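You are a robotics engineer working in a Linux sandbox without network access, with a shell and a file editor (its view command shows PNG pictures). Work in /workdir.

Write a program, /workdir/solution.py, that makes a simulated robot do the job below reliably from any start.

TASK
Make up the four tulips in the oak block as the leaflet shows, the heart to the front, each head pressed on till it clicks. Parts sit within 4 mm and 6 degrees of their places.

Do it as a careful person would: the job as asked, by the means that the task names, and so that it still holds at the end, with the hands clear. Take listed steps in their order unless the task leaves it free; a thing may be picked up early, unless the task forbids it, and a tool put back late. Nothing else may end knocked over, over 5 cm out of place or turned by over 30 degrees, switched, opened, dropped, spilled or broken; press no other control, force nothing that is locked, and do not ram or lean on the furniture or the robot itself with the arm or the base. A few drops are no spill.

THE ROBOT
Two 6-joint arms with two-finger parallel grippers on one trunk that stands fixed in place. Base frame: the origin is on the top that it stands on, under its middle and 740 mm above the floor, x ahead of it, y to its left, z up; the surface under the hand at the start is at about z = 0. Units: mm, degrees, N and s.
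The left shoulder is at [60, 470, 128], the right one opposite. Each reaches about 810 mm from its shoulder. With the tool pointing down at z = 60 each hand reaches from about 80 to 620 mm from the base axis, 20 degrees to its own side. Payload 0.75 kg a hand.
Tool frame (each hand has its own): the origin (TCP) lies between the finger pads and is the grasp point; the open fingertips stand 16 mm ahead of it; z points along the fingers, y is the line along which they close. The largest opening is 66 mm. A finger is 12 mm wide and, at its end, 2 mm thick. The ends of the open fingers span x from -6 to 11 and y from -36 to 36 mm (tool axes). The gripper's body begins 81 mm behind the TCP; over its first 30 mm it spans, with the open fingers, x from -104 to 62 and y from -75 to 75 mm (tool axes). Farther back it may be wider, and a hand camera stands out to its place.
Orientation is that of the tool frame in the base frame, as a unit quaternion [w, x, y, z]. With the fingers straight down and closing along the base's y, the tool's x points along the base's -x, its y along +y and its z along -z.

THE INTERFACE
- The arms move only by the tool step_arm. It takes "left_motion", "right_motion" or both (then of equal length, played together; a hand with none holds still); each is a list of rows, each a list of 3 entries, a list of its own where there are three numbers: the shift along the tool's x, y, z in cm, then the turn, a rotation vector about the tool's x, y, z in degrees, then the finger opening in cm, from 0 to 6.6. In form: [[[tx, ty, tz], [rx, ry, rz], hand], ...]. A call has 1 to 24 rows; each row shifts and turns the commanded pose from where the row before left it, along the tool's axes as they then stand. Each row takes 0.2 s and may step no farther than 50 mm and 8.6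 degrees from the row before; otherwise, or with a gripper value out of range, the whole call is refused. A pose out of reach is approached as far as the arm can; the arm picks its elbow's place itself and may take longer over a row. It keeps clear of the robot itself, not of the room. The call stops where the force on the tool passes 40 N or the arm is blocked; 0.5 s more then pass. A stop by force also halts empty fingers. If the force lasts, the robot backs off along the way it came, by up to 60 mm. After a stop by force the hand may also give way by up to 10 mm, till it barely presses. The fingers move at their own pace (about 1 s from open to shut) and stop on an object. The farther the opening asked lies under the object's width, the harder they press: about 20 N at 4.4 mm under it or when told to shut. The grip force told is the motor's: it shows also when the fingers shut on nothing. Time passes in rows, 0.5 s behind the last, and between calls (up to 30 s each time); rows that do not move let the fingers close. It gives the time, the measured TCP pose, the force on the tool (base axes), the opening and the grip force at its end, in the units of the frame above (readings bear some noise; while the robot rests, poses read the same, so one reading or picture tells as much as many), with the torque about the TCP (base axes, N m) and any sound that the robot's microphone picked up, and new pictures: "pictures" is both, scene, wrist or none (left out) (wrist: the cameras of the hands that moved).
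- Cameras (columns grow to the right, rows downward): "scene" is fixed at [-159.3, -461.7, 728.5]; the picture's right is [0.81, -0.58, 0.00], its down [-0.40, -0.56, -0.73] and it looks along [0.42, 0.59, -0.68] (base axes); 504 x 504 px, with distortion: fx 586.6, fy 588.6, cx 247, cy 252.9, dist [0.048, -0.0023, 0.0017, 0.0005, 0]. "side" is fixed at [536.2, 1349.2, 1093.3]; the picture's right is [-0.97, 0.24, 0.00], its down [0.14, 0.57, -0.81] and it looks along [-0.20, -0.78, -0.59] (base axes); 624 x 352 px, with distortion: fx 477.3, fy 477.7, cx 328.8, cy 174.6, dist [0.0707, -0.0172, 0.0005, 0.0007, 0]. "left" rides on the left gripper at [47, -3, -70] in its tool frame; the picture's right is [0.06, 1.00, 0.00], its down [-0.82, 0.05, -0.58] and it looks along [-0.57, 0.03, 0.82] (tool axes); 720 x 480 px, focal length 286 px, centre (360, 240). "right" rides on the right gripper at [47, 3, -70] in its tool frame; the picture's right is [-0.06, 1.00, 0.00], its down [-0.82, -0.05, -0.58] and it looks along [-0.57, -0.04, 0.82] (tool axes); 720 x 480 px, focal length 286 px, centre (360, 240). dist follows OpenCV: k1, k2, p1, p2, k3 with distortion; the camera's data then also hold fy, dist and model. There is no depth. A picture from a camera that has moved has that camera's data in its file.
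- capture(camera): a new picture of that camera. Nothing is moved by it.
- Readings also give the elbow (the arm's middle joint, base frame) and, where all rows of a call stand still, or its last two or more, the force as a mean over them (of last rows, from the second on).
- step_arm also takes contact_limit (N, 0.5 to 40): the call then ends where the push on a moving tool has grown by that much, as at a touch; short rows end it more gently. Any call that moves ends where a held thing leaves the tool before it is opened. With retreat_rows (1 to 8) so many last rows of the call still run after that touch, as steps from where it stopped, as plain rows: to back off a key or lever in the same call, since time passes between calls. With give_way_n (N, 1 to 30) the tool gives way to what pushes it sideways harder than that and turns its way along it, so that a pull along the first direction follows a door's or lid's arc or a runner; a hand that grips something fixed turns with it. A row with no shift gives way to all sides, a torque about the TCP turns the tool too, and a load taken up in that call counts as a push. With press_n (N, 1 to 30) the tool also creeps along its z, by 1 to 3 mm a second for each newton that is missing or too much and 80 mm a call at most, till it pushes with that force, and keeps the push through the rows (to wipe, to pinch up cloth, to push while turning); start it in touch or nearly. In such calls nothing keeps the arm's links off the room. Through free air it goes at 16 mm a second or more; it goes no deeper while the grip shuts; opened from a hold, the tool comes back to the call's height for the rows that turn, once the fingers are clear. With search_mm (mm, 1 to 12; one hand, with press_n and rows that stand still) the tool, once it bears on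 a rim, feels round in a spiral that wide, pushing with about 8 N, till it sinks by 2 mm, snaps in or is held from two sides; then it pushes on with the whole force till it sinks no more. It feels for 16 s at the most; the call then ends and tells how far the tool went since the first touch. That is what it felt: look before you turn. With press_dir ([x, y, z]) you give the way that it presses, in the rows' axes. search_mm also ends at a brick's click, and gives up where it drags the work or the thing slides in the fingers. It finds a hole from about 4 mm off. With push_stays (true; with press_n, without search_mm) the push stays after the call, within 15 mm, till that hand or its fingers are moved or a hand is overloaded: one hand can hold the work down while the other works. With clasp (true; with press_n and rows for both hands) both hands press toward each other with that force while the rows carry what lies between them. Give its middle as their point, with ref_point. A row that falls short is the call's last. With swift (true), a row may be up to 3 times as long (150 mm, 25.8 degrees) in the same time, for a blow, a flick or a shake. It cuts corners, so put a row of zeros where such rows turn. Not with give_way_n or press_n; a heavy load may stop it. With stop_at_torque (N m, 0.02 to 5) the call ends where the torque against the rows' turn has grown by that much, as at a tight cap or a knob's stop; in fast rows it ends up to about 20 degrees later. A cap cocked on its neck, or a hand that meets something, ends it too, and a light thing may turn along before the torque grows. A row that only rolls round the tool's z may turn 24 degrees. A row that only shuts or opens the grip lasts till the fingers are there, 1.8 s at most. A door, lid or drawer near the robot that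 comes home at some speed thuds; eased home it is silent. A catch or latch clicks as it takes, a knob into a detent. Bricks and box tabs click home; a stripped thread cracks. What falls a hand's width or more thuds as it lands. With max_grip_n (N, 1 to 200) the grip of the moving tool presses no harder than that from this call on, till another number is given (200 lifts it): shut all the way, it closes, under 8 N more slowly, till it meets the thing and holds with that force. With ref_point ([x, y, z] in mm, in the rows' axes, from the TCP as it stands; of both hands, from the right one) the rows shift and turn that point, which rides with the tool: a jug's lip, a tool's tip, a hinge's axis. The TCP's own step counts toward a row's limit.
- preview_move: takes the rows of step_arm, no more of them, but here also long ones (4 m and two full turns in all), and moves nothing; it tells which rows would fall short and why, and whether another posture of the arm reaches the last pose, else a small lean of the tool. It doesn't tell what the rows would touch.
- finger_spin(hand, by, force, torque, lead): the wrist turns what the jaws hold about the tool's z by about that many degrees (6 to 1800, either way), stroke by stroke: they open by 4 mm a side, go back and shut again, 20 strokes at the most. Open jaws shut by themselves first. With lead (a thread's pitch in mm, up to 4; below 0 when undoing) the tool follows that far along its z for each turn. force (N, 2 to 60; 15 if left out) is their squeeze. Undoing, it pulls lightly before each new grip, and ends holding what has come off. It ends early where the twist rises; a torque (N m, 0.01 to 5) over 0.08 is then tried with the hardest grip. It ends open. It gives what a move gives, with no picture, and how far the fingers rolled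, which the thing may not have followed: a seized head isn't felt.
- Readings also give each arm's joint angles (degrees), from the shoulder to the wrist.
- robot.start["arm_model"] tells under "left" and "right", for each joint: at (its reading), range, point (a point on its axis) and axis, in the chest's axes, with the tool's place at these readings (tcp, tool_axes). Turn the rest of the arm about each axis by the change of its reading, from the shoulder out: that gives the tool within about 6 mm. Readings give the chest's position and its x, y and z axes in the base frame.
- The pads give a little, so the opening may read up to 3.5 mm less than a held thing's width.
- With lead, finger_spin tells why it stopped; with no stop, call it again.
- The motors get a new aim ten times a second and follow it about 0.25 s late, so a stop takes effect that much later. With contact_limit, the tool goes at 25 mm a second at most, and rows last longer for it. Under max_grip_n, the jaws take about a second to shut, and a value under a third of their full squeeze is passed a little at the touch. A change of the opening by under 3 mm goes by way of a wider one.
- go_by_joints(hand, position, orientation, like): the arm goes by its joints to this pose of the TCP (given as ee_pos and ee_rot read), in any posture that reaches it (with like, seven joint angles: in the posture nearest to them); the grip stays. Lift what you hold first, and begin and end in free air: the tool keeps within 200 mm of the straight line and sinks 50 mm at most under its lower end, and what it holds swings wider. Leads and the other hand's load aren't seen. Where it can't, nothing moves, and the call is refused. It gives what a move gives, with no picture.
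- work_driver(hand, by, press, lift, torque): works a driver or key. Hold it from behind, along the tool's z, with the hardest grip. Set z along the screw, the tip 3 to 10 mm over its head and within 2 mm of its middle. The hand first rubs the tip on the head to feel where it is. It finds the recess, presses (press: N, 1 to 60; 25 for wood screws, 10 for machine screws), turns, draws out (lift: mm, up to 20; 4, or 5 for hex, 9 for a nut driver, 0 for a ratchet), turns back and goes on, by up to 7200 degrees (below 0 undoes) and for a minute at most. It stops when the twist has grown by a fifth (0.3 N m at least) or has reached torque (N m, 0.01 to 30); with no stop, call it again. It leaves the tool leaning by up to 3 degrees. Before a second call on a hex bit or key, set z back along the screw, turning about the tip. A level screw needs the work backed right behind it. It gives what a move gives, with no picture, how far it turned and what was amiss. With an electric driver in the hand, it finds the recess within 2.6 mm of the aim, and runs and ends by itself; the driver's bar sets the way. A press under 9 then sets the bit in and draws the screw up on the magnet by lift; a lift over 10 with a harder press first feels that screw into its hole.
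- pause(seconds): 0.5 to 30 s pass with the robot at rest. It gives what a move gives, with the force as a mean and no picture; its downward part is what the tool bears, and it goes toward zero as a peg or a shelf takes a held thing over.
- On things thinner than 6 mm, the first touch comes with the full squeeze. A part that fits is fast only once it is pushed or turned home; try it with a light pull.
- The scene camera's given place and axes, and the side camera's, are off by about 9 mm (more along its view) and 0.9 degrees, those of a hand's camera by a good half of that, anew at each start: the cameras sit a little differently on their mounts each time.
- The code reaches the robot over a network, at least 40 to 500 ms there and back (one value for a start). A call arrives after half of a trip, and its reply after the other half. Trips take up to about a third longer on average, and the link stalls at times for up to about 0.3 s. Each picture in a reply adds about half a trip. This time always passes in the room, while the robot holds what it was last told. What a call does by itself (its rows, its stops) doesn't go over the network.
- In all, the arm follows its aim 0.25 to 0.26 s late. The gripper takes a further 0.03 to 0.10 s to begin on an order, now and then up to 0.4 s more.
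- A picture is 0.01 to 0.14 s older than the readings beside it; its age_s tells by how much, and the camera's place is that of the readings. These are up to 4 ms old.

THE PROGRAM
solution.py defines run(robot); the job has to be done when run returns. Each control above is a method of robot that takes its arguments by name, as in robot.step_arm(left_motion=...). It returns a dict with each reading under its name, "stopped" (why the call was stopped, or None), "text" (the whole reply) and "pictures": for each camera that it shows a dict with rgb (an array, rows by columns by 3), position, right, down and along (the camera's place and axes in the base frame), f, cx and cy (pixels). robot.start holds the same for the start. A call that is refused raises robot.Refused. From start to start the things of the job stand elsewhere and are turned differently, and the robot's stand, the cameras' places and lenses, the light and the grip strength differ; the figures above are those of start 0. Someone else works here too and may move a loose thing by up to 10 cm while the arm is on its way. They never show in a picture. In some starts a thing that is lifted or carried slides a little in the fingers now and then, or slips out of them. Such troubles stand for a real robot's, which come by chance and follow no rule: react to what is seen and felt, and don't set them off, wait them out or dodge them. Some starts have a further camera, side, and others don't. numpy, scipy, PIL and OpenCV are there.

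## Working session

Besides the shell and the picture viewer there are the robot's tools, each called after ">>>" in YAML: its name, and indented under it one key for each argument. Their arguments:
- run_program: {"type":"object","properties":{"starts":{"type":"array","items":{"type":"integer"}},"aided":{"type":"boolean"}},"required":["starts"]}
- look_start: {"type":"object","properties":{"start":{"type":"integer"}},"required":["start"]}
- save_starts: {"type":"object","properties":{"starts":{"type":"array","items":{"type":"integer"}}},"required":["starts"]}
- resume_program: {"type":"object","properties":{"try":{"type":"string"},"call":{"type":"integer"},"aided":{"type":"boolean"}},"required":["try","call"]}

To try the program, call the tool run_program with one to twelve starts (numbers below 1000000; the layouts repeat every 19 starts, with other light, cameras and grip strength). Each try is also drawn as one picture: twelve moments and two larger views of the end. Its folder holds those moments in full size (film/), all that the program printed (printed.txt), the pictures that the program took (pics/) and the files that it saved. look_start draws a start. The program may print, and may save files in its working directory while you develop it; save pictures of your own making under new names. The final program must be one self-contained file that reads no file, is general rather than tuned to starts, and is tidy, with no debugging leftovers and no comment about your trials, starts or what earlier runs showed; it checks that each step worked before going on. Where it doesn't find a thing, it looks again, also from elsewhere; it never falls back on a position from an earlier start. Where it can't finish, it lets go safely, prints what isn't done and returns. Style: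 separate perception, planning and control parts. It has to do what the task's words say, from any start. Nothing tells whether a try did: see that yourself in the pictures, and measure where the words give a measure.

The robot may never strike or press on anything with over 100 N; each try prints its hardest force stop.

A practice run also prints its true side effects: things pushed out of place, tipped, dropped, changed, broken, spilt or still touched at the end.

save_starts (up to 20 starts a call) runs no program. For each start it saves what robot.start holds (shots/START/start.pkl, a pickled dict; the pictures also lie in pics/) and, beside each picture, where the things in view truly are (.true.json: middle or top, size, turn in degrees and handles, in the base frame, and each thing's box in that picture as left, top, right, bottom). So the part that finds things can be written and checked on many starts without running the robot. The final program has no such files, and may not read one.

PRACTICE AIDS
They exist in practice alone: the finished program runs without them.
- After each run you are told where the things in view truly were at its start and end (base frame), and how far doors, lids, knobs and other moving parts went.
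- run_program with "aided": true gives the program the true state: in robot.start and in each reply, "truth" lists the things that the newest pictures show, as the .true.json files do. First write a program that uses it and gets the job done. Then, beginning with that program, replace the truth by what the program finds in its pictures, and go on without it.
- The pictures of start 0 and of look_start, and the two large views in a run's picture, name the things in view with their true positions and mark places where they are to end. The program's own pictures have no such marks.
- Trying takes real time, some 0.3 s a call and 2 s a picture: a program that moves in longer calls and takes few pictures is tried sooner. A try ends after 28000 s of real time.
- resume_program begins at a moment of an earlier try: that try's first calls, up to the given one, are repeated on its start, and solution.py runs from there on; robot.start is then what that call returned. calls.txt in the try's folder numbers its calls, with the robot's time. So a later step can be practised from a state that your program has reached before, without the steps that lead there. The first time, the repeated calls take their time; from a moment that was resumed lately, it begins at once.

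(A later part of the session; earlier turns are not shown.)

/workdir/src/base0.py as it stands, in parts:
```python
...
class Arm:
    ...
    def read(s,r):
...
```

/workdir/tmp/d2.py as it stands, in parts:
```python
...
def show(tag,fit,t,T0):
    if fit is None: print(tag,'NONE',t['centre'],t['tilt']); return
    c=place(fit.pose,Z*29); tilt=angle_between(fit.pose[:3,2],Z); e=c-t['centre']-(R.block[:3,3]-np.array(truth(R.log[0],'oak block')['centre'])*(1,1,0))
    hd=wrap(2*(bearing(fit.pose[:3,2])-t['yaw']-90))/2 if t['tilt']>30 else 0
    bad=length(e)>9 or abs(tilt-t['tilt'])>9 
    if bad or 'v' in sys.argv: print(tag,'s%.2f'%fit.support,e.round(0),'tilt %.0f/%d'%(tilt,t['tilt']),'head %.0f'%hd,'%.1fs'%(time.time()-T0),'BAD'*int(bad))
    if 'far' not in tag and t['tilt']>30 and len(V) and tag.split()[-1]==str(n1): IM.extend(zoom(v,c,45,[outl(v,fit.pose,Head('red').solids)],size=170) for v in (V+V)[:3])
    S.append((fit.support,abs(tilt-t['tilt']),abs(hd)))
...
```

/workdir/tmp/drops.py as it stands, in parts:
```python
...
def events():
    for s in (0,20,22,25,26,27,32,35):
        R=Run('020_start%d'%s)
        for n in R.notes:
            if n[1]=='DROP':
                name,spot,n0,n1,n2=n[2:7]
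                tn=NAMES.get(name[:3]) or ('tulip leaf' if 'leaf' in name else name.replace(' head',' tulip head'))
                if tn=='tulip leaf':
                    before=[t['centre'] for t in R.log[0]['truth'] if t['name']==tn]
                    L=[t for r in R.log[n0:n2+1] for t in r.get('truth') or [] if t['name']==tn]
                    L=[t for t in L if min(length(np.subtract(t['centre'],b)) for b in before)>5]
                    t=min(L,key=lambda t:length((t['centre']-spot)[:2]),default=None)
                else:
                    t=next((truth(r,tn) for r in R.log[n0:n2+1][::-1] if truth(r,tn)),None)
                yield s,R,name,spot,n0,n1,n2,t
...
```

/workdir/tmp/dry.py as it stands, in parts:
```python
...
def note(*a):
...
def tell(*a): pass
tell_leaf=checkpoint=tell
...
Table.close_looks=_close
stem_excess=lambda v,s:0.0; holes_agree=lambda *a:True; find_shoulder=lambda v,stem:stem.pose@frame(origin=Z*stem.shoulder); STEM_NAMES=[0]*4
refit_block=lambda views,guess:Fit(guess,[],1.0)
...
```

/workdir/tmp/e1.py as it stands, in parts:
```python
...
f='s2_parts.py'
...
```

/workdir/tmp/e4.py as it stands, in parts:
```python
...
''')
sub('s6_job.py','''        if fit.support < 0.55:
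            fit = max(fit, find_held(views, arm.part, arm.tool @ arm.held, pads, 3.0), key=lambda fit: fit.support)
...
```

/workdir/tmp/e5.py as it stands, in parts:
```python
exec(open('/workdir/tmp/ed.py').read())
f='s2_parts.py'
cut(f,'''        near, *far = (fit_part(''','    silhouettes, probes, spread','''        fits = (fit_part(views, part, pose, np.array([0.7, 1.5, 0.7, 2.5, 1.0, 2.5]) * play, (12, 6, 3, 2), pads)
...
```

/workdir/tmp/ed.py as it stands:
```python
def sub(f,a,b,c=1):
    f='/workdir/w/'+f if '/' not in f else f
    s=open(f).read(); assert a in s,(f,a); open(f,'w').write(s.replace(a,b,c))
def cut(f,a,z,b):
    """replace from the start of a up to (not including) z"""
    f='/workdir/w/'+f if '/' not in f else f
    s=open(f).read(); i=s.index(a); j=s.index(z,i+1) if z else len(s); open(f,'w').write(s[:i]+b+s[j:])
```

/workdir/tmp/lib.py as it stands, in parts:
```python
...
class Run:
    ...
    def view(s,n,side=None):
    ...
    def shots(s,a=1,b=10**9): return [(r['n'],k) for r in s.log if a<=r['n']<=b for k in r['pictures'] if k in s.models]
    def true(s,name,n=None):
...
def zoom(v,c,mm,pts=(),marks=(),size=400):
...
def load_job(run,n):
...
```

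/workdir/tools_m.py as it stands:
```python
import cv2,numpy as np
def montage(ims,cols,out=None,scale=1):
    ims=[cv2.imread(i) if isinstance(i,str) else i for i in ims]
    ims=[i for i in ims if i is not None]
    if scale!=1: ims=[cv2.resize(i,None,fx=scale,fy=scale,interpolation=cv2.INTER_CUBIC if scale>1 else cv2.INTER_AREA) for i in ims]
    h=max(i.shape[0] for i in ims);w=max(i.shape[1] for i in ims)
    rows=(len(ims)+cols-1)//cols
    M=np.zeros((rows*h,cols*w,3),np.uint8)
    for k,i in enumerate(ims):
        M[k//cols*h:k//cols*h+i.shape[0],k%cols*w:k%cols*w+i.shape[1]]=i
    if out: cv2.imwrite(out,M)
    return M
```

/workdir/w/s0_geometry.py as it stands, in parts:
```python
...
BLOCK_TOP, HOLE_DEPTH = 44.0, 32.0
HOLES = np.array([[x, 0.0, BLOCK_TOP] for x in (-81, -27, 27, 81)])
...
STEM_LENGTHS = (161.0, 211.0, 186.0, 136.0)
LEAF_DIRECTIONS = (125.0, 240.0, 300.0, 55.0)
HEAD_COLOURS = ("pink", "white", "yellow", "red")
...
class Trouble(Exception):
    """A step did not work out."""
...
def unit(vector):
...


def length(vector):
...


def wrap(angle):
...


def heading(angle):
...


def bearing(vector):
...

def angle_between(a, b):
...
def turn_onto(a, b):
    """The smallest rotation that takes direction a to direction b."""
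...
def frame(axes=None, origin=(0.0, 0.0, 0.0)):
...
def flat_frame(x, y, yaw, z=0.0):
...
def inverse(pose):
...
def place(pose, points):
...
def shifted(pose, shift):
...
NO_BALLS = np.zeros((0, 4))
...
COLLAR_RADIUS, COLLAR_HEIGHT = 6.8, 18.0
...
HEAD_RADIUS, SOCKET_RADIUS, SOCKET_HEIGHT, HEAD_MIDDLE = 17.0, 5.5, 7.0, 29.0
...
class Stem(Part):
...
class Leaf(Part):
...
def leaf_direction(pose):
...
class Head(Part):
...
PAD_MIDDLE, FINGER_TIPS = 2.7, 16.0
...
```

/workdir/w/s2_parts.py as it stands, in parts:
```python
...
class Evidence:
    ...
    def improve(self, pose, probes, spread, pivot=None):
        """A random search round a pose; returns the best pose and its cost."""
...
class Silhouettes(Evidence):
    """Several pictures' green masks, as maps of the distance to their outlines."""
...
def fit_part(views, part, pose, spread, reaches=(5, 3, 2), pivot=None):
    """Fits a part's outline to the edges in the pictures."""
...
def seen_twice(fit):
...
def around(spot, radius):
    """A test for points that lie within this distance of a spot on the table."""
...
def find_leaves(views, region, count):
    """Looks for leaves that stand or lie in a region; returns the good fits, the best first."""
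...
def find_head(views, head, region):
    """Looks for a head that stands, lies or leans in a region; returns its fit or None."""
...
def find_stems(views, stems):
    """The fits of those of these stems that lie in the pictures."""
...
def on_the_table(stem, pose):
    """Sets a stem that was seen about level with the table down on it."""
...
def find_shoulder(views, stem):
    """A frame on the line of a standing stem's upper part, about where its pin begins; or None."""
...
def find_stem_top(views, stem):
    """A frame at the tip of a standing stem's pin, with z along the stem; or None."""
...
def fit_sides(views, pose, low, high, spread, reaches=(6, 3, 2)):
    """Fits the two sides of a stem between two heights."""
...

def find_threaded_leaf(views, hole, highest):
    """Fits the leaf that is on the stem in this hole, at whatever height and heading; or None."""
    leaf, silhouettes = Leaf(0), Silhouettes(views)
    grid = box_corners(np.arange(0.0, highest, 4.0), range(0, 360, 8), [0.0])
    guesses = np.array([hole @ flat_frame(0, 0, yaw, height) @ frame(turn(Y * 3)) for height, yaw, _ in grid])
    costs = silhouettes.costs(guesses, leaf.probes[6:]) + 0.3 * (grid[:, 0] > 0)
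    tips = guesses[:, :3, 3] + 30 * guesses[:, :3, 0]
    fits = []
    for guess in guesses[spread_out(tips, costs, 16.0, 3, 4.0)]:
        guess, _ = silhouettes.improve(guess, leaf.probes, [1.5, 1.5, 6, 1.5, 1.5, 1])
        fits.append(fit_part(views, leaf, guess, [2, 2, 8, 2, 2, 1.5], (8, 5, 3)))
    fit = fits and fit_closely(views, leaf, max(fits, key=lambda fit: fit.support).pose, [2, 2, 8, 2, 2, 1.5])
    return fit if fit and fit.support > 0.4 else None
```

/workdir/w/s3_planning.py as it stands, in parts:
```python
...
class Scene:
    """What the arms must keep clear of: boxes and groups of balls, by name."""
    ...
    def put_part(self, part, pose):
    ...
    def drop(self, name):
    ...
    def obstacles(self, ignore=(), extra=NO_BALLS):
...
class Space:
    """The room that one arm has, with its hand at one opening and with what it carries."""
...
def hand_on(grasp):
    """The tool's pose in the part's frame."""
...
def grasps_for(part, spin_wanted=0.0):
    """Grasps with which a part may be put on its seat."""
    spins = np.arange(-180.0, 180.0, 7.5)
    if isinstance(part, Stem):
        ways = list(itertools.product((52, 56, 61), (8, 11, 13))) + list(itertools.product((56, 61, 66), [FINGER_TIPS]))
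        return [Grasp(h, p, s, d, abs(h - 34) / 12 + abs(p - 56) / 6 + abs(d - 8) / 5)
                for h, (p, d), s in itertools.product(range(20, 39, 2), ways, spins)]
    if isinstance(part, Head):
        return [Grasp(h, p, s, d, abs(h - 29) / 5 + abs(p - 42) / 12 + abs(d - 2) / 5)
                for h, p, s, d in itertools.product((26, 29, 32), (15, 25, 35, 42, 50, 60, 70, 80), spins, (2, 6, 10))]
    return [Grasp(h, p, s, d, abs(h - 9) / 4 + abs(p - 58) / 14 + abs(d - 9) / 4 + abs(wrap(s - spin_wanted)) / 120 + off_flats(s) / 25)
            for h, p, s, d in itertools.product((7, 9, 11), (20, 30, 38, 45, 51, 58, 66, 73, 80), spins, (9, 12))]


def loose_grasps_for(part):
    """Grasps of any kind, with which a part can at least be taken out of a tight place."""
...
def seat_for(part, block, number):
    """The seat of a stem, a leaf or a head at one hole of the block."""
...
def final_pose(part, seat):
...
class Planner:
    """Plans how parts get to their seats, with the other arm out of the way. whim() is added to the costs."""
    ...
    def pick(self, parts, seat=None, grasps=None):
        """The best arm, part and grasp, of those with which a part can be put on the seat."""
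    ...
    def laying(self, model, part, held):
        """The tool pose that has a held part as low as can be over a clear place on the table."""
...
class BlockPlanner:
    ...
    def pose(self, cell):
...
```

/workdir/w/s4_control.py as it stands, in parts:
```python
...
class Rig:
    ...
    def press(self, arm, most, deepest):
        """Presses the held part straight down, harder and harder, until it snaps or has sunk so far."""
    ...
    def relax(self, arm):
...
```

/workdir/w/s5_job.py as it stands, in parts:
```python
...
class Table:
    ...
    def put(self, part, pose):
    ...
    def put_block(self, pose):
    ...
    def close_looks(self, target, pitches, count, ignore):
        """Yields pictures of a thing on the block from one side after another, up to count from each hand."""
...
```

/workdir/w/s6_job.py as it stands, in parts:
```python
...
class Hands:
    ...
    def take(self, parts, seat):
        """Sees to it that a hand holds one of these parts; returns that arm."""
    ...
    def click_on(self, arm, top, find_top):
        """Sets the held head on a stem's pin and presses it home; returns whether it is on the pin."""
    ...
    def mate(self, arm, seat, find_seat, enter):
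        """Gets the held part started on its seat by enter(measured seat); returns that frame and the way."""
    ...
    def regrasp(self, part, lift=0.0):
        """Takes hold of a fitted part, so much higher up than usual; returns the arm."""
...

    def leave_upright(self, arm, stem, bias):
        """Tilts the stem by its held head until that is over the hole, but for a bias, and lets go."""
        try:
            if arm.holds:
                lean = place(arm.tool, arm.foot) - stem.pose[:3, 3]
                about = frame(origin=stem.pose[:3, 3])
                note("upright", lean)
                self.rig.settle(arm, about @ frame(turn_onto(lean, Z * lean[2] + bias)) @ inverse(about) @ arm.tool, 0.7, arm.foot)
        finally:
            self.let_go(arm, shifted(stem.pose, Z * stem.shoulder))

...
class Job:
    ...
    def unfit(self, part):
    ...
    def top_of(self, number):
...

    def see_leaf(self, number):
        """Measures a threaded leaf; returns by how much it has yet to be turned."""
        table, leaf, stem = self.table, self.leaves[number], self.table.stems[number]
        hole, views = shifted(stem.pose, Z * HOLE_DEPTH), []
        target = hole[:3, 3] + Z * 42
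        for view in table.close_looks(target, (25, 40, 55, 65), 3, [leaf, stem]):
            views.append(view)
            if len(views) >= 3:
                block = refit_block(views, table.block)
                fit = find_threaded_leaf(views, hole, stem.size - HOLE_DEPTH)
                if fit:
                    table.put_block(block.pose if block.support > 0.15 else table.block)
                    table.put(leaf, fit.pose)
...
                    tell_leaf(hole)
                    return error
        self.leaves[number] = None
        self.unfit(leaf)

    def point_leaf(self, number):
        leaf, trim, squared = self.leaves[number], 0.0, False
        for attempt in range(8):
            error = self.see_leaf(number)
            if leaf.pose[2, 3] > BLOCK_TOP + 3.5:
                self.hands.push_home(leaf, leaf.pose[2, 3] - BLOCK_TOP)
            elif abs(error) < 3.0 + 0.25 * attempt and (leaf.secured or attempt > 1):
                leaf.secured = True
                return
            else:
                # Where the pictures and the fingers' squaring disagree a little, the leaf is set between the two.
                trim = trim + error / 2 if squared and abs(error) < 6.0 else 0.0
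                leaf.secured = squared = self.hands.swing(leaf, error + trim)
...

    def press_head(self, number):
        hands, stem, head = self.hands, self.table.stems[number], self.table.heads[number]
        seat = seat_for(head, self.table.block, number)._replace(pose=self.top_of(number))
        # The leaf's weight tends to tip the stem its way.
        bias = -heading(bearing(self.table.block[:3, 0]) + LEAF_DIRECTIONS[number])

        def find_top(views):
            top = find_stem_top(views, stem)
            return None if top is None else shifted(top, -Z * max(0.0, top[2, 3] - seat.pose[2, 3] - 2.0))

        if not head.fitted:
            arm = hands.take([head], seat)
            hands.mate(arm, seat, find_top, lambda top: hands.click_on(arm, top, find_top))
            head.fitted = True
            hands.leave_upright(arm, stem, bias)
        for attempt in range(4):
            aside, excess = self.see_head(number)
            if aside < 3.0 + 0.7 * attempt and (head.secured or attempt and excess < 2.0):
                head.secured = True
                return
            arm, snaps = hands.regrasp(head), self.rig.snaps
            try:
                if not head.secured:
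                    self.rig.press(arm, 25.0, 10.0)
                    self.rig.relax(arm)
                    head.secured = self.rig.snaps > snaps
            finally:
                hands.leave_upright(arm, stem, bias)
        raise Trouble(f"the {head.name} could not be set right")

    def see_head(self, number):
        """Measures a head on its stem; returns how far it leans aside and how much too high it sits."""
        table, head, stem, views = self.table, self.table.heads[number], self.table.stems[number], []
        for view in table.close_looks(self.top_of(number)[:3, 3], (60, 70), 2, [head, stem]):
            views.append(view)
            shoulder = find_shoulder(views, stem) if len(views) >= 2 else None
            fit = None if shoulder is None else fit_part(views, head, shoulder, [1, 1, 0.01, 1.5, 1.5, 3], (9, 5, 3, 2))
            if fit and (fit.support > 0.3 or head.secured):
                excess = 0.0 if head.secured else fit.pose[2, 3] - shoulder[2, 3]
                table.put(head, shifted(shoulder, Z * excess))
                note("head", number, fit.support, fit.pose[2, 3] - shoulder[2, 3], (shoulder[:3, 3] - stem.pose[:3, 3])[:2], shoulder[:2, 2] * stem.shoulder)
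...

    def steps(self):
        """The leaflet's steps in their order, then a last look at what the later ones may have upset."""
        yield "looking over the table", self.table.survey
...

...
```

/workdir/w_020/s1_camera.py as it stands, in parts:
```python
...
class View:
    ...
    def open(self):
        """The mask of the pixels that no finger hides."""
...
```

View /workdir/tmp/a.png

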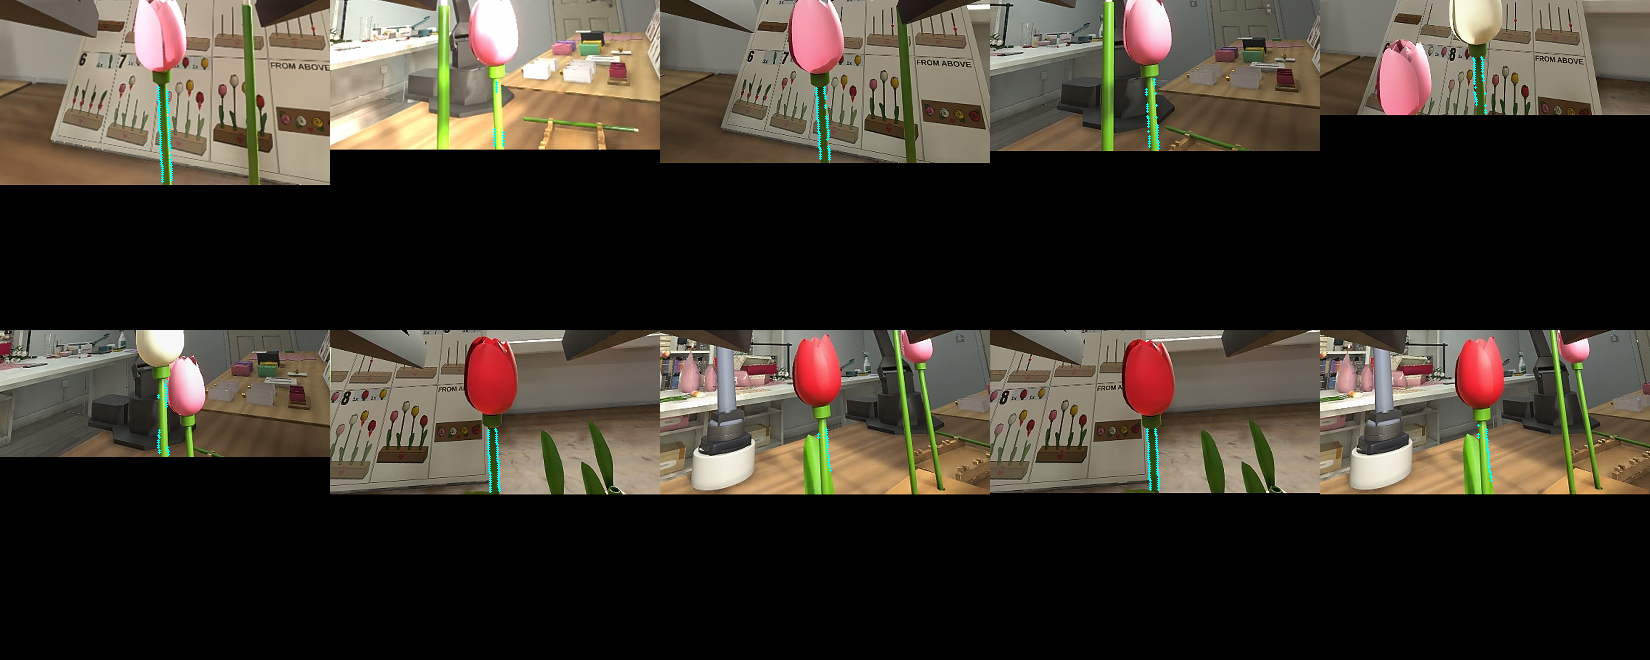

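```bash
cd /workdir/tmp; cat > h3.py <<'EOF'
from lib import *
import glob
IMS=[]
for d in ('020_start5','020_start23','020_start28','020_start31'):
    R=Run(d); cks=sorted(int(f.split('_')[-1][:-4]) for f in glob.glob(R.d+'/ck_*')); job=load_job(d,cks[-1])
    for n in R.notes:
        if n[1]!='leaf': continue
        k=n[2]; V=[R.view(*x) for x in R.shots(1,n[0])[-3:]]; stem=job.table.stems[k]
        pivot=stem.pose@frame(origin=Z*16)
        P,_=Silhouettes(V).improve(stem.pose,stem.probes[6:],[1.2,1.2,.01,1,1,.01],pivot)
        F=fit_sides(V,P,52.,stem.shoulder-3,[1,1,.01,2,2,.01])
        b=R.true('oak block',n[0]); hole=place(flat_frame(*b['centre'][:2],b['yaw']),HOLES[k]); t=R.true('shortest stem',n[0])
        print(d,n[0],'az',[round(bearing(P[:3,3]-v.eye)) for v in V],'%.2f'%F.support,[len(m.points) for m in F.marks],'dir',F.pose[:2,2]*stem.shoulder,'top',(place(F.pose,Z*stem.shoulder)-stem.pose[:3,3])[:2],'true',(t['centre']-hole)[:2].round(1),t['tilt'],t['yaw'])
        if len(IMS)<12: IMS+=[zoom(v,place(P,Z*stem.shoulder*.65),90,marks=F.marks,size=260) for v in V]
cv2.imwrite('a.png',np.vstack([np.hstack(IMS[:6]),np.hstack(IMS[6:12])]))
EOF
python3 h3.py; cat all.txt
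```

```text
020_start5 176 az [141, -19, 60] 0.60 [66, 21, 100] dir [ 3.42 -1.78] top [ 2.48 -0.61] true [ 0.8 -1. ] 2 -82.0
020_start5 422 az [141, -19, 60] 0.65 [39, 71, 94] dir [ 3.3  -1.52] top [ 1.74 -1.33] true [-0.2 -1. ] 2 50.0
020_start23 223 az [140, -19, 60] 0.45 [25, 36, 78] dir [ 4.68 -1.01] top [ 3.83 -0.13] true [ 0.6 -1. ] 2 -103.0
020_start23 467 az [140, -20, 61] 0.68 [95, 71, 45] dir [-0.4  0.9] top [1.2  0.86] true [-0.4 -1. ] 0 -6.0
020_start28 209 az [140, -19, 60] 0.49 [19, 35, 98] dir [-0.5  -4.41] top [ 0.37 -2.05] true [ 0.6 -1. ] 1 -107.0
020_start28 444 az [140, -19, 60] 0.51 [38, 31, 90] dir [-2.3   0.67] top [-1.35  2.94] true [-0.4  1. ] 1 80.0
020_start31 211 az [140, -40, 60] 0.42 [25, 10, 97] dir [6.28 2.55] top [ 3.99 -0.24] true [ 1.4 -0. ] 2 -100.0
```

View /workdir/tmp/a.png

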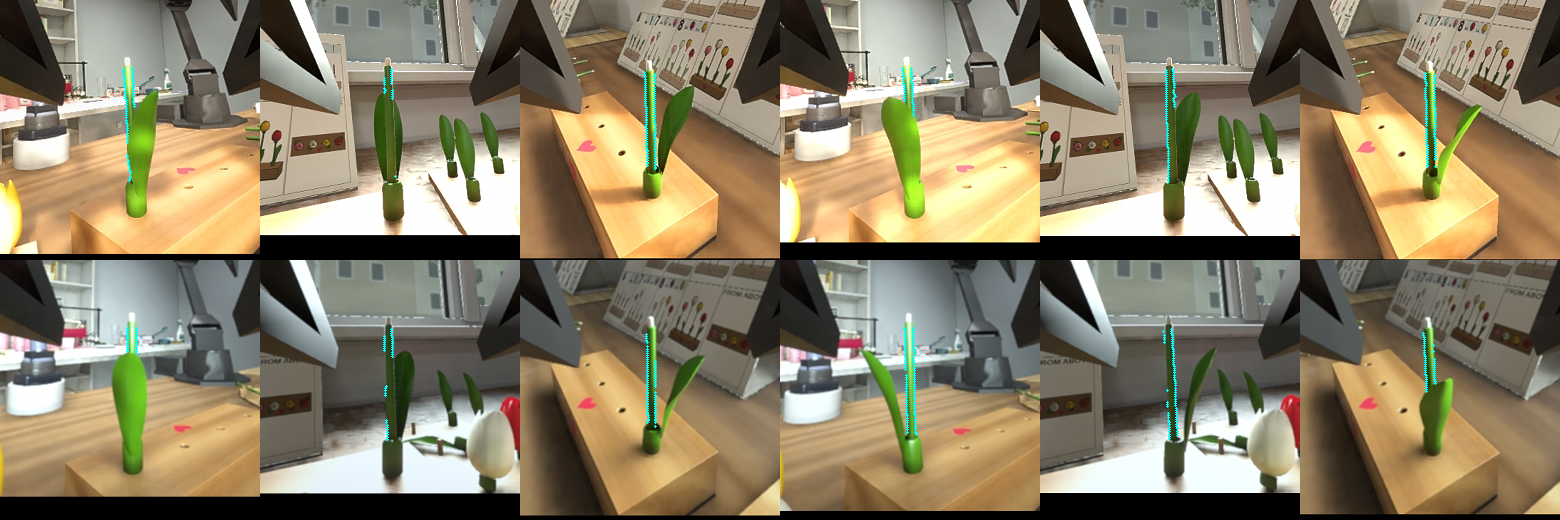

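```bash
cd /workdir; cat > tmp/e6.py <<'EOF'
exec(open('/workdir/tmp/ed.py').read())
f='s2_parts.py'
sub(f,'''def find_threaded_leaf(''','''def find_lean(views, stem):
    """The pose of a stem that stands in its hole, from its sides over the leaf's collar; or None."""
    above = stem.probes[stem.probes[:, 2] > HOLE_DEPTH + COLLAR_HEIGHT + 5]
    guess, _ = Silhouettes(views).improve(stem.pose, above, [1.2, 1.2, 0.01, 1, 1, 0.01], stem.pose @ frame(origin=Z * HOLE_DEPTH / 2))
    fit = fit_sides(views, guess, HOLE_DEPTH + COLLAR_HEIGHT + 2, stem.shoulder - 3, [1, 1, 0.01, 2, 2, 0.01])
    axis = fit.pose[:3, 2] + unit(place(fit.pose, Z * stem.shoulder) - stem.pose[:3, 3])
    return frame(turn_onto(Z, axis), stem.pose[:3, 3]) if fit.support > 0.3 and seen_twice(fit) else None


def find_threaded_leaf(''')
f='s6_job.py'
cut(f,'    def see_leaf(','    def point_leaf(','''    def see_tulip(self, number):
        """Measures a threaded leaf, and the lean of the head if that is on; returns by how much the leaf has yet to be turned."""
        table, leaf, stem, head = self.table, self.leaves[number], self.table.stems[number], self.table.heads[number]
        hole, views = shifted(stem.pose, Z * HOLE_DEPTH), []
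        for view in table.close_looks(hole[:3, 3] + Z * 42, (25, 40, 55, 65), 3, [leaf, stem]):
            views.append(view)
            if len(views) >= 3:
                block = refit_block(views, table.block)
                leaning = find_lean(views, stem) if head.fitted else None
                fit = find_threaded_leaf(views, hole, stem.size - HOLE_DEPTH)
                if fit:
                    table.put_block(block.pose if block.support > 0.15 else table.block)
                    table.put(leaf, fit.pose)
                    if leaning is not None:
                        table.put(head, leaning @ frame(origin=Z * stem.shoulder))
                        note("lean", leaning[:2, 2] * (stem.shoulder + HEAD_MIDDLE))
                        tell(head.colour + " tulip head", "oak block")
                    error = wrap(bearing(table.block[:3, 0]) + LEAF_DIRECTIONS[number] - leaf_direction(fit.pose))
                    note("leaf", number, error, fit.support, leaf_direction(fit.pose), block.support, bearing(block.pose[:3, 0]), fit.pose)
                    tell_leaf(hole)
                    return error
        if leaf.secured:
            raise Trouble(f"leaf {number + 1} is not to be seen")
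        self.leaves[number] = None
        self.unfit(leaf)

''')
sub(f,'error = self.see_leaf(number)','error = self.see_tulip(number)')
cut(f,'    def press_head(','    def steps(','''    def press_head(self, number):
        hands, stem, head = self.hands, self.table.stems[number], self.table.heads[number]
        seat = seat_for(head, self.table.block, number)._replace(pose=self.top_of(number))

        def find_top(views):
            top = find_stem_top(views, stem)
            return None if top is None else shifted(top, -Z * max(0.0, top[2, 3] - seat.pose[2, 3] - 2.0))

        if not head.fitted:
            arm = hands.take([head], seat)
            hands.mate(arm, seat, find_top, lambda top: hands.click_on(arm, top, find_top))
            head.fitted = True
            hands.leave_upright(arm, stem, self.leaves[number])
        if not head.secured:
            self.see_head(number)
            self.reset_head(number)
        if not head.secured and self.see_head(number) > 2.0:
            raise Trouble(f"the {head.name} has not clicked")
        head.secured = True

    def see_head(self, number):
        """Measures a head on its stem; returns how much too high it sits."""
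        table, head, stem, views = self.table, self.table.heads[number], self.table.stems[number], []
        for view in table.close_looks(self.top_of(number)[:3, 3], (60, 70), 2, [head, stem]):
            views.append(view)
            shoulder = find_shoulder(views, stem) if len(views) >= 2 else None
            fit = None if shoulder is None else fit_part(views, head, shoulder, [1, 1, 0.01, 1.5, 1.5, 3], (9, 5, 3, 2))
            if fit and fit.support > 0.35:
                table.put(head, fit.pose)
                note("head", number, fit.support, fit.pose[2, 3] - shoulder[2, 3])
                return fit.pose[2, 3] - shoulder[2, 3]
        self.unfit(head)

    def reset_head(self, number):
        """Takes hold of a head on its stem, presses it if it has not clicked, and stands the tulip upright."""
        rig, head = self.rig, self.table.heads[number]
        arm, snaps = self.hands.regrasp(head), rig.snaps
        try:
            if not head.secured:
                rig.press(arm, 25.0, 10.0)
                rig.relax(arm)
                head.secured = rig.snaps > snaps
        finally:
            self.hands.leave_upright(arm, self.table.stems[number], self.leaves[number])

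    def check_tulip(self, number):
        """Looks at a finished tulip, and sets its leaf and its lean right."""
        stem, head = self.table.stems[number], self.table.heads[number]
        for attempt in range(4):
            self.point_leaf(number)
            if length((place(head.pose, Z * HEAD_MIDDLE) - stem.pose[:3, 3])[:2]) < 2.8 + 0.6 * attempt:
                return
            self.reset_head(number)

''')
sub(f,'''    def leave_upright(self, arm, stem, bias):
        """Tilts the stem by its held head until that is over the hole, but for a bias, and lets go."""
        try:
            if arm.holds:
''','''    def leave_upright(self, arm, stem, leaf):
        """Tilts the stem by its held head until that is over the hole, and lets go."""
        try:
            if arm.holds:
                # The leaf's weight tends to tip the stem its way.
                bias = -heading(leaf_direction(leaf.pose))
''')
EOF
python3 tmp/e6.py; ./build.sh; cd tmp; cat all.txt; pkill -f dry.py; sleep 1; pkill -f dry.py;  sleep 1; pkill -f dry.py; sleep 1; pkill -f dry.py; sed -i 's/STEM_NAMES=\[0\]\*4/STEM_NAMES=[0]*4; find_lean=lambda v,stem:stem.pose@frame(turn(Y*(0 if stem.name in _seen else 2 if _seen.add(stem.name) is None else 0)))/' dry.py; V=1 timeout 500 python3 -m cProfile -o prof.out dry.py 4 | cut -c1-150; python3 -c "
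import pstats; pstats.Stats('prof.out').sort_stats('cumtime').print_stats(22)" | tail -26 | cut -c1-130
```

```text
0 ok [330.  35.] cpu 185 rows 10950 watch:133333333333 depth:17,8,17,0,0,115,0,27,0,0,0,0 arm:llllrrrrrrrr Stem:4443 Leaf:5555555556664555 Head:44343443
  looking over the table
  turning the block
    block [290.  61.   0.] 9.0
    grasp [(np.float64(-3.360739955941201), 'left', '161 mm stem', [20, 61, np.float64(-37.5), 16.0, 3.6])]
    grasp [(np.float64(1.332722500951244), 'left', '211 mm stem', [34, 56, np.float64(-37.5), 8, 0.0])]
    grasp [(np.float64(0.1560849752630058), 'left', '186 mm stem', [26, 56, np.float64(-37.5), 8, 0.6666666666666666])]
    grasp [(np.float64(-0.5810132184008481), 'left', '136 mm stem', [38, 56, np.float64(-45.0), 16.0, 1.9333333333333333])]
    grasp [(np.float64(-5.560166118080501), 'right', 'leaf 3', [9, 80, np.float64(45.0), 12, np.float64(3.8880952380952376)])]
    grasp [(np.float64(-4.773912426799933), 'right', 'leaf 1', [9, 51, np.float64(30.0), 12, np.float64(3.05)])]
    grasp [(np.float64(-4.679801644230947), 'right', 'leaf 4', [9, 30, np.float64(0.0), 12, np.float64(3.9416666666666664)])]
    grasp [(np.float64(-6.624979635258523), 'right', 'leaf 2', [11, 30, np.float64(172.5), 9, np.float64(3.2875)])]
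    grasp [(np.float64(0.5676862181089315), 'right', 'pink head', [29, 42, np.float64(-7.5), 2, 0.0])]
    grasp [(np.float64(-1.4076814327508862), 'right', 'white head', [29, 35, np.float64(75.0), 6, 1.3833333333333333])]
    grasp [(np.float64(1.1439246041697944), 'right', 'red head', [29, 42, np.float64(-180.0), 2, 0.0])]
    grasp [(np.float64(1.2220931141115141), 'right', 'yellow head', [29, 42, np.float64(-22.5), 2, 0.0])]
    stroke 0 6 [350.  25.   0.]
    block [350.  25.   0.] 5.684341886080802e-14
  stem 1
    grasp [(np.float64(-3.3607399559411917), 'left', '161 mm stem', [20, 61, np.float64(-37.5), 16.0, 3.6])]
    way 3.760484447838678 -109.50000000000001 11.0 [  27.99   24.77  108.21   72.87   64.85 -126.93]
    watch 12.000000000000002 40.000000000136595 [ 78.83  42.31  52.31 -38.49  71.71  74.82]
  stem 2
    grasp [(np.float64(1.332722500951244), 'left', '211 mm stem', [34, 56, np.float64(-37.5), 8, 0.0])]
    way 1.0625 -13.499999999999998 19.5 [ 71.84  21.44 107.64 -77.24  46.35 114.04]
    watch 116.00000000000001 40.000000000136595 [ 43.3   34.75  65.8   40.52  70.84 -83.54]
  stem 3
    grasp [(np.float64(0.1560849752630058), 'left', '186 mm stem', [26, 56, np.float64(-37.5), 8, 0.6666666666666666])]
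    way 2.125 -7.500000000000007 11.0 [ 74.97  32.64  89.62 -68.39  55.45 108.49]
    watch 124.0 40.000000000136595 [ 38.18  32.7   69.36  40.93  78.12 -94.67]
  stem 4
    grasp [(np.float64(-0.5810132184008481), 'left', '136 mm stem', [38, 56, np.float64(-45.0), 16.0, 1.9333333333333333])]
    way 0.0 -21.000000000000004 28.0 [ 74.94  33.25  84.86 -68.55  46.06  98.01]
    watch 108.0 40.000000000136595 [ 33.84  16.79  95.21  43.81  63.28 -93.01]
  leaf 1
    grasp [(np.float64(-5.560166118080501), 'right', 'leaf 3', [9, 80, np.float64(45.0), 12, np.float64(3.888095238095237)])]
    way 2.616549399855421 20.999999999999993 118.61538461538461 [ 79.18  37.68  73.35 -91.65  56.84 108.66]
    watch -108.0 70.00000000004171 [  18.44   11.81  103.06   71.89   81.35 -113.42]
    swing 56.872107554005254 left 48.0 [(np.float64(225.6278924459947), np.float64(268.0)), (np.float64(223.0), np.float64(237.49999999999994))]
    swing 0.0 left 48.0 [(np.float64(237.49999999999994), np.float64(237.49999999999994))]
  leaf 2
    grasp [(np.float64(-4.773912426799929), 'right', 'leaf 1', [9, 51, np.float64(30.0), 12, np.float64(3.0499999999999994)])]
    way 4.231327420257903 11.999999999999998 177.0 [ 75.01  31.02  56.51 -47.08  71.02  70.3 ]
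    watch -108.0 70.00000000004171 [  25.58   12.23   92.31   72.15   78.12 -101.33]
    swing 86.9165346612881 left 65.0 [(np.float64(-4.416534661288132), np.float64(28.0)), (np.float64(-17.0), np.float64(28.0)), (np.float64(-17.0), n
    swing -2.842170943040401e-14 left 65.0 [(np.float64(-7.500000000000028), np.float64(-7.500000000000057))]
  leaf 4
    grasp [(np.float64(-4.679801644230947), 'right', 'leaf 4', [9, 30, np.float64(0.0), 12, np.float64(3.941666666666667)])]
    way 0.8200000000000012 6.000000000000001 102.0 [ 65.11  17.98  82.26 -28.01  66.02  67.56]
    watch -124.0 70.00000000004171 [ 33.    41.29  58.64  70.12  87.54 -99.67]
    swing 23.05126971052232 right 54.0 [(np.float64(9.448730289477638), np.float64(32.0)), (np.float64(-13.0), np.float64(-12.500000000000043))]
    swing 0.0 right 54.0 [(np.float64(-12.500000000000043), np.float64(-12.500000000000043))]
  leaf 3
    grasp [(np.float64(-6.624979635258523), 'right', 'leaf 2', [11, 30, np.float64(172.5), 9, np.float64(3.2875)])]
    way 6.000000000000001 22.499999999999996 89.46666666666667 [ 65.47  22.92  65.18 -21.22  70.31  46.35]
    watch -68.0 54.00000000008327 [ 47.59 -13.41 121.04  40.47  25.76 -49.88]
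    swing -80.75690048466492 left 54.0 [(np.float64(20.0), np.float64(-4.0)), (np.float64(19.256900484664882), np.float64(-4.0)), (np.float64(20.0), n
    swing 0.0 right 65.0 [(np.float64(7.499999999999943), np.float64(7.499999999999943))]
  the pink head
    grasp [(np.float64(0.5676862181089901), 'right', 'pink head', [29, 42, np.float64(-7.5), 2, 0.0])]
    way 3.200244595206758 76.5 9.0 [ 59.9   33.83  54.32  14.06  51.9  -21.28]
    watch -36.0 57.000000000074415 [ 65.04 -14.8  131.85 -69.59  25.75  84.38]
  the white head
    grasp [(np.float64(-1.407681432750884), 'right', 'white head', [29, 35, np.float64(75.0), 6, 1.3833333333333333])]
    way 1.5023054905886415 63.0 9.0 [60.45 26.19 53.99  1.61 64.85 -2.77]
    watch -36.0 73.00000000003504 [ 76.61 -16.26 127.82 -89.52  38.5  103.46]
  the red head
    grasp [(np.float64(1.1439246041697944), 'right', 'red head', [29, 42, np.float64(-180.0), 2, 0.0])]
    way 0.0 1.4033418597069752e-14 9.0 [ 69.23  18.16  84.51 -42.91  66.76  83.1 ]
    watch -124.0 73.00000000003504 [  28.71   42.4    58.92   72.29   91.67 -102.37]
  the yellow head
    grasp [(np.float64(1.2220931141115141), 'right', 'yellow head', [29, 42, np.float64(-22.5), 2, 0.0])]
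    way 0.0 55.49999999999999 9.0 [59.08 11.75 84.16 -3.57 42.2   5.3 ]
    watch -44.00000000000001 57.00000000007442 [ 70.07  -6.29 117.45 -57.38  25.95  69.47]
  the last check of tulip 1
    grasp [(np.float64(0.7790003311418827), 'left', 'pink head', [29.0, 42, np.float64(-142.5), 2, 0.0])]
  the last check of tulip 2
    grasp [(np.float64(0.49518327115848404), 'left', 'white head', [29.0, 42, np.float64(0.0), 2, 0.0])]
  the last check of tulip 3
    grasp [(np.float64(0.17453988623242456), 'right', 'yellow head', [29.0, 42, np.float64(52.5), 2, 0.0])]
  the last check of tulip 4
    grasp [(np.float64(0.5360843271370599), 'right', 'red head', [29.0, 42, np.float64(142.5), 2, 0.0])]
4 ok [350.  25.] cpu 183 rows 10809 watch:333333333333 depth:17,8,17,0,8,0,0,63,0,0,0,0 arm:llllrrrrrrrr Stem:4444 Leaf:66655555566655556655

   ncalls  tottime  percall  cumtime  percall filename:lineno(function)
    403/1    0.005    0.000  183.802  183.802 {built-in method builtins.exec}
        1    0.000    0.000  183.802  183.802 dry.py:1(<module>)
        1    0.000    0.000  183.380  183.380 dry.py:67(dry)
       18    0.000    0.000  183.366   10.187 /workdir/w/s6_job.py:347(persist)
   135993    1.848    0.000  142.405    0.001 /workdir/w/s3_planning.py:109(clearance)
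       28    0.149    0.005   90.423    3.229 /workdir/w/s3_planning.py:448(pick)
       80    0.841    0.011   89.428    1.118 /workdir/w/s3_planning.py:337(best_grasp)
    60702    0.380    0.000   85.121    0.001 /workdir/w/s3_planning.py:117(room)
      230    0.004    0.000   69.888    0.304 /workdir/w/s4_control.py:172(travel)
      230    0.008    0.000   69.621    0.303 /workdir/w/s3_planning.py:153(route)
        4    0.000    0.000   65.412   16.353 /workdir/w/s6_job.py:436(thread_leaf)
      230    0.513    0.002   64.120    0.279 /workdir/w/s3_planning.py:159(link)
     9905    0.324    0.000   55.369    0.006 /workdir/w/s3_planning.py:128(sweep)
       12    0.000    0.000   55.195    4.600 /workdir/w/s6_job.py:481(point_leaf)
       24    0.000    0.000   51.956    2.165 dry.py:51(_close)
      148    0.002    0.000   51.955    0.351 /workdir/w/s5_job.py:171(close_looks)
        1    0.000    0.000   50.942   50.942 /workdir/w/s6_job.py:381(turn_block)
        2    0.000    0.000   49.929   24.965 /workdir/w/s6_job.py:374(missing_at)
        1    0.002    0.002   49.929   49.929 /workdir/w/s3_planning.py:511(rehearse)
       12    0.002    0.000   49.402    4.117 /workdir/w/s6_job.py:55(take)
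       20    0.001    0.000   46.391    2.320 /workdir/w/s6_job.py:455(see_tulip)
5363/5340    0.008    0.000   45.722    0.009 {built-in method builtins.next}
```

```bash
cd /workdir; python3 - <<'EOF'
exec(open('/workdir/tmp/ed.py').read())
sub('s3_planning.py','abs(p - 56) / 6 + abs(d - 8) / 5)','abs(p - 56) / 6 + abs(d - 8) / 5 + 6.0 * (d == FINGER_TIPS))')
EOF
cd tmp; cat > d6.py <<'EOF'
from drops import *
G={}
def note(*a): G[a[0]]=a[1:]
import lib; lib.note=note
for s,R,name,spot,n0,n1,n2,t in events():
    if str(s) not in sys.argv[1:]: continue
    job=load_job('020_start%d'%s,n2); T=job.table; V=[R.view(*x) for x in R.shots(n1+1,n2)]
    if len(V)<2 or t is None: print(s,name,'no views'); continue
    reg=around(t['centre'],90); T.scene.drop('unseen')
    if 'stem' in name:
        part=Stem(float(name[:3])); f=find_stems(V,[part]+[Stem(x) for x in STEM_LENGTHS if x!=part.size]).get(part); pose=f and on_the_table(part,f.pose); k=STEM_LENGTHS.index(part.size)
    elif 'head' in name:
        part=Head(name.split()[0]); f=find_head(V,part,reg); pose=f and f.pose; k=HEAD_COLOURS.index(part.colour)
    else:
        part=Leaf(int(name[-1])); F=find_leaves(V,reg,4); f=min(F,key=lambda f:length(place(f.pose,(11,0,41))-t['centre']),default=None); pose=f and f.pose; k=1
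    if pose is None: print(s,name,'not found',t['centre'],t['tilt']); continue
    T.put(part,pose); real=T.scene; blk=flat_frame(352,5,-90)
    # seat in a clean scene
    clean=Scene(); clean.put_block(blk); clean.boxes['leaflet']=real.boxes['leaflet']
    for j in range(4):
        st=Stem(STEM_LENGTHS[j])
        if 'stem' not in name or j<k: clean.put_part(st,final_pose(st,seat_for(st,blk,j)))
    P=Planner(job.rig.models,real,blk); sp=P.space
    P.space=lambda m,o,ignore=(),extra=NO_BALLS: Space(m,(clean if ignore else real).obstacles(ignore,extra),o)
    t0=time.time(); out=[]
    for kw in (dict(seat=seat_for(part,blk,k)),dict(grasps=loose_grasps_for(part))):
        try:
            m,_,g=P.pick([part],**kw); out.append('%s %.1f %s'%(m.side[0],G['grasp'][0][0][0],np.array(g[:4])))
            if 'grasps' in kw:
                P.space=sp; real.drop(part.name); L=P.laying(m,part,inverse(hand_on(g))); out.append('lay %s'%place(L@inverse(hand_on(g)),part.probes[:,:3].mean(0)).round())
            else: break
        except NoRoom as e: out.append('NONE')
    print(s,name,pose[:3,3].round(),'tilt %.0f'%angle_between(pose[:3,2],Z),'blade up %.1f'%pose[2,0] if 'leaf' in name else '',out,'%.0fs'%(time.time()-t0),flush=True)
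EOF
python3 d6.py 0 20 22 25 > a.txt & python3 d6.py 26 27 32 35 > b.txt; wait; cat a.txt b.txt
```

```text
0 211 mm stem [207. 284.  40.] tilt 100  ['l -0.1 [ 32.  56. -30.   8.]'] 1s
0 leaf 1 [258.  58.  51.] tilt 75 blade up -0.9 ['l -1.5 [ 11.   58.  -22.5  12. ]'] 1s
0 136 mm stem [209. 167.  48.] tilt 90  ['l 0.4 [ 34.   56.  -22.5   8. ]'] 1s
0 yellow head [ 223. -198.   31.] tilt 97  ['NONE', 'l -12.4 [  23.  150. -135.   13.]', 'lay [170. 180.  20.]'] 1s
0 leaf 2 [429. -65.   7.] tilt 76 blade up -0.9 ['r -5.8 [  9.  66. -30.  12.]'] 2s
20 211 mm stem [270. 166.   3.] tilt 90  ['l -11.9 [36.  66.   7.5 16. ]'] 3s
20 leaf 1 [372. -90.   7.] tilt 81 blade up -0.7 ['r -4.3 [ 9. 66. 45. 12.]'] 1s
20 white head [416.  64.  64.] tilt 98  ['r -1.2 [ 29.   42.  -67.5   6. ]'] 0s
20 186 mm stem [313. -62.   3.] tilt 90  ['NONE', 'r -7.4 [  30.   90. -180.   16.]', 'lay [188. 117.   4.]'] 3s
20 pink head [256. -51.  18.] tilt 96  ['r -3.8 [ 29.  80. -90.   6.]'] 1s
20 leaf 2 [ 329. -152.   17.] tilt 82 blade up -0.7 ['r -3.7 [ 9. 58. 45. 12.]'] 1s
22 211 mm stem [223. 290.  26.] tilt 90  ['l 1.1 [34.  56.  22.5  8. ]'] 1s
22 leaf 1 [ 428. -114.   13.] tilt 115 blade up 0.9 ['r -4.3 [   7.   73. -165.   12.]'] 1s
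22 white head [ 223. -145.   31.] tilt 99  ['NONE', 'r -1.4 [  29.  105. -180.   13.]', 'lay [250.  20.  18.]'] 2s
22 186 mm stem [311. 212.   3.] tilt 90  ['NONE', 'l -4.5 [105.  90.   0.  16.]', 'lay [248.  63.   4.]'] 3s
22 yellow head [221. -45.  20.] tilt 98  ['l -2.8 [29. 60. 75.  6.]'] 1s
25 211 mm stem not found [356.0, 270.0, 23.0] 87
25 leaf 1 [355.  -7.  12.] tilt 115 blade up 0.9 ['r -5.2 [   7.    73.  -172.5   12. ]'] 1s
25 white head [315.  76.  66.] tilt 98  ['l -3.7 [ 29.   80.  -22.5   6. ]'] 0s
25 186 mm stem [265. 224.  27.] tilt 90  ['l 0.6 [34. 56. 15.  8.]'] 1s
25 red head [ 238. -160.   11.] tilt 3  ['r 1.5 [  29.   42. -150.    2.]'] 1s
26 211 mm stem not found [337.0, 362.0, 24.0] 87
26 leaf 1 [457. -99.  19.] tilt 81 blade up -0.7 ['r -7.5 [ 9.  80.  52.5 12. ]'] 1s
26 white head [404. -35.  13.] tilt 1  ['l -0.7 [  32.    42.  -112.5    2. ]'] 1s
26 186 mm stem [271. 297.  27.] tilt 90  ['l -1.7 [30. 56. 15. 13.]'] 2s
26 yellow head [339.  55.  20.] tilt 101  ['NONE', 'l -4.0 [ 29. 120. 135.   9.]', 'lay [210.   0.  19.]'] 2s
26 leaf 2 [501. -44.  17.] tilt 81 blade up -0.8 ['NONE', 'r -9.9 [  9.   105.    33.75  13.  ]', 'lay [208. -31.   8.]'] 1s
27 161 mm stem [218.  53.   3.] tilt 90  ['l -14.0 [26. 66.  0. 16.]'] 3s
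27 leaf 1 [270. -63.  50.] tilt 75 blade up -0.9 ['r -2.6 [ 11.   66.  -22.5  12. ]'] 2s
27 white head [ 329. -215.   15.] tilt 1  ['r 1.5 [  29.   42. -105.    2.]'] 1s
27 136 mm stem [207.   7.   3.] tilt 90  ['l -15.6 [ 36.   66.  157.5  16. ]'] 2s
27 pink head [264. -32.  68.] tilt 100  ['r 0.0 [ 29.  42. -15.   2.]'] 0s
27 leaf 2 [ 394. -312.   24.] tilt 115 blade up 0.9 ['NONE', 'r -1.8 [   6.    135.   -168.75   13.  ]', 'lay [ 401. -138.    9.]'] 1s
32 211 mm stem [244.  90.   3.] tilt 90  ['l -14.0 [36.  66.  22.5 16. ]'] 3s
32 leaf 1 [ 300. -110.    7.] tilt 81 blade up -0.7 ['r -4.6 [ 9.  58.  52.5 12. ]'] 1s
32 white head [ 264. -138.   20.] tilt 98  ['r -2.0 [ 29.   60.  -22.5   6. ]'] 1s
32 186 mm stem [265. 144.  12.] tilt 93  ['l -0.5 [ 36.  56. -15.  13.]'] 1s
32 red head [ 219. -304.   21.] tilt 99  ['r -2.2 [  29.    80.  -112.5    6. ]'] 1s
32 leaf 2 [ 405. -273.    7.] tilt 81 blade up -0.7 ['r -4.7 [ 9.  66.  52.5 12. ]'] 1s
35 161 mm stem [283.  81.   3.] tilt 90  ['l -13.5 [36.  66.  37.5 16. ]'] 4s
35 leaf 1 [ 347. -209.   17.] tilt 73 blade up -0.9 ['r -2.2 [  9.  66. -15.  12.]'] 1s
35 white head [336. -78.  66.] tilt 99  ['r -3.4 [29. 80.  0.  6.]'] 1s
35 186 mm stem [219. 123.  19.] tilt 90  ['l 0.4 [ 34.  56. 150.   8.]'] 1s
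35 red head [ 275. -165.    2.] tilt 56  ['r -1.4 [29.  60.  97.5  2. ]'] 1s
35 leaf 2 [ 305. -230.   17.] tilt 65 blade up -0.6 ['r -4.0 [ 9. 58. 60. 12.]'] 1s
```

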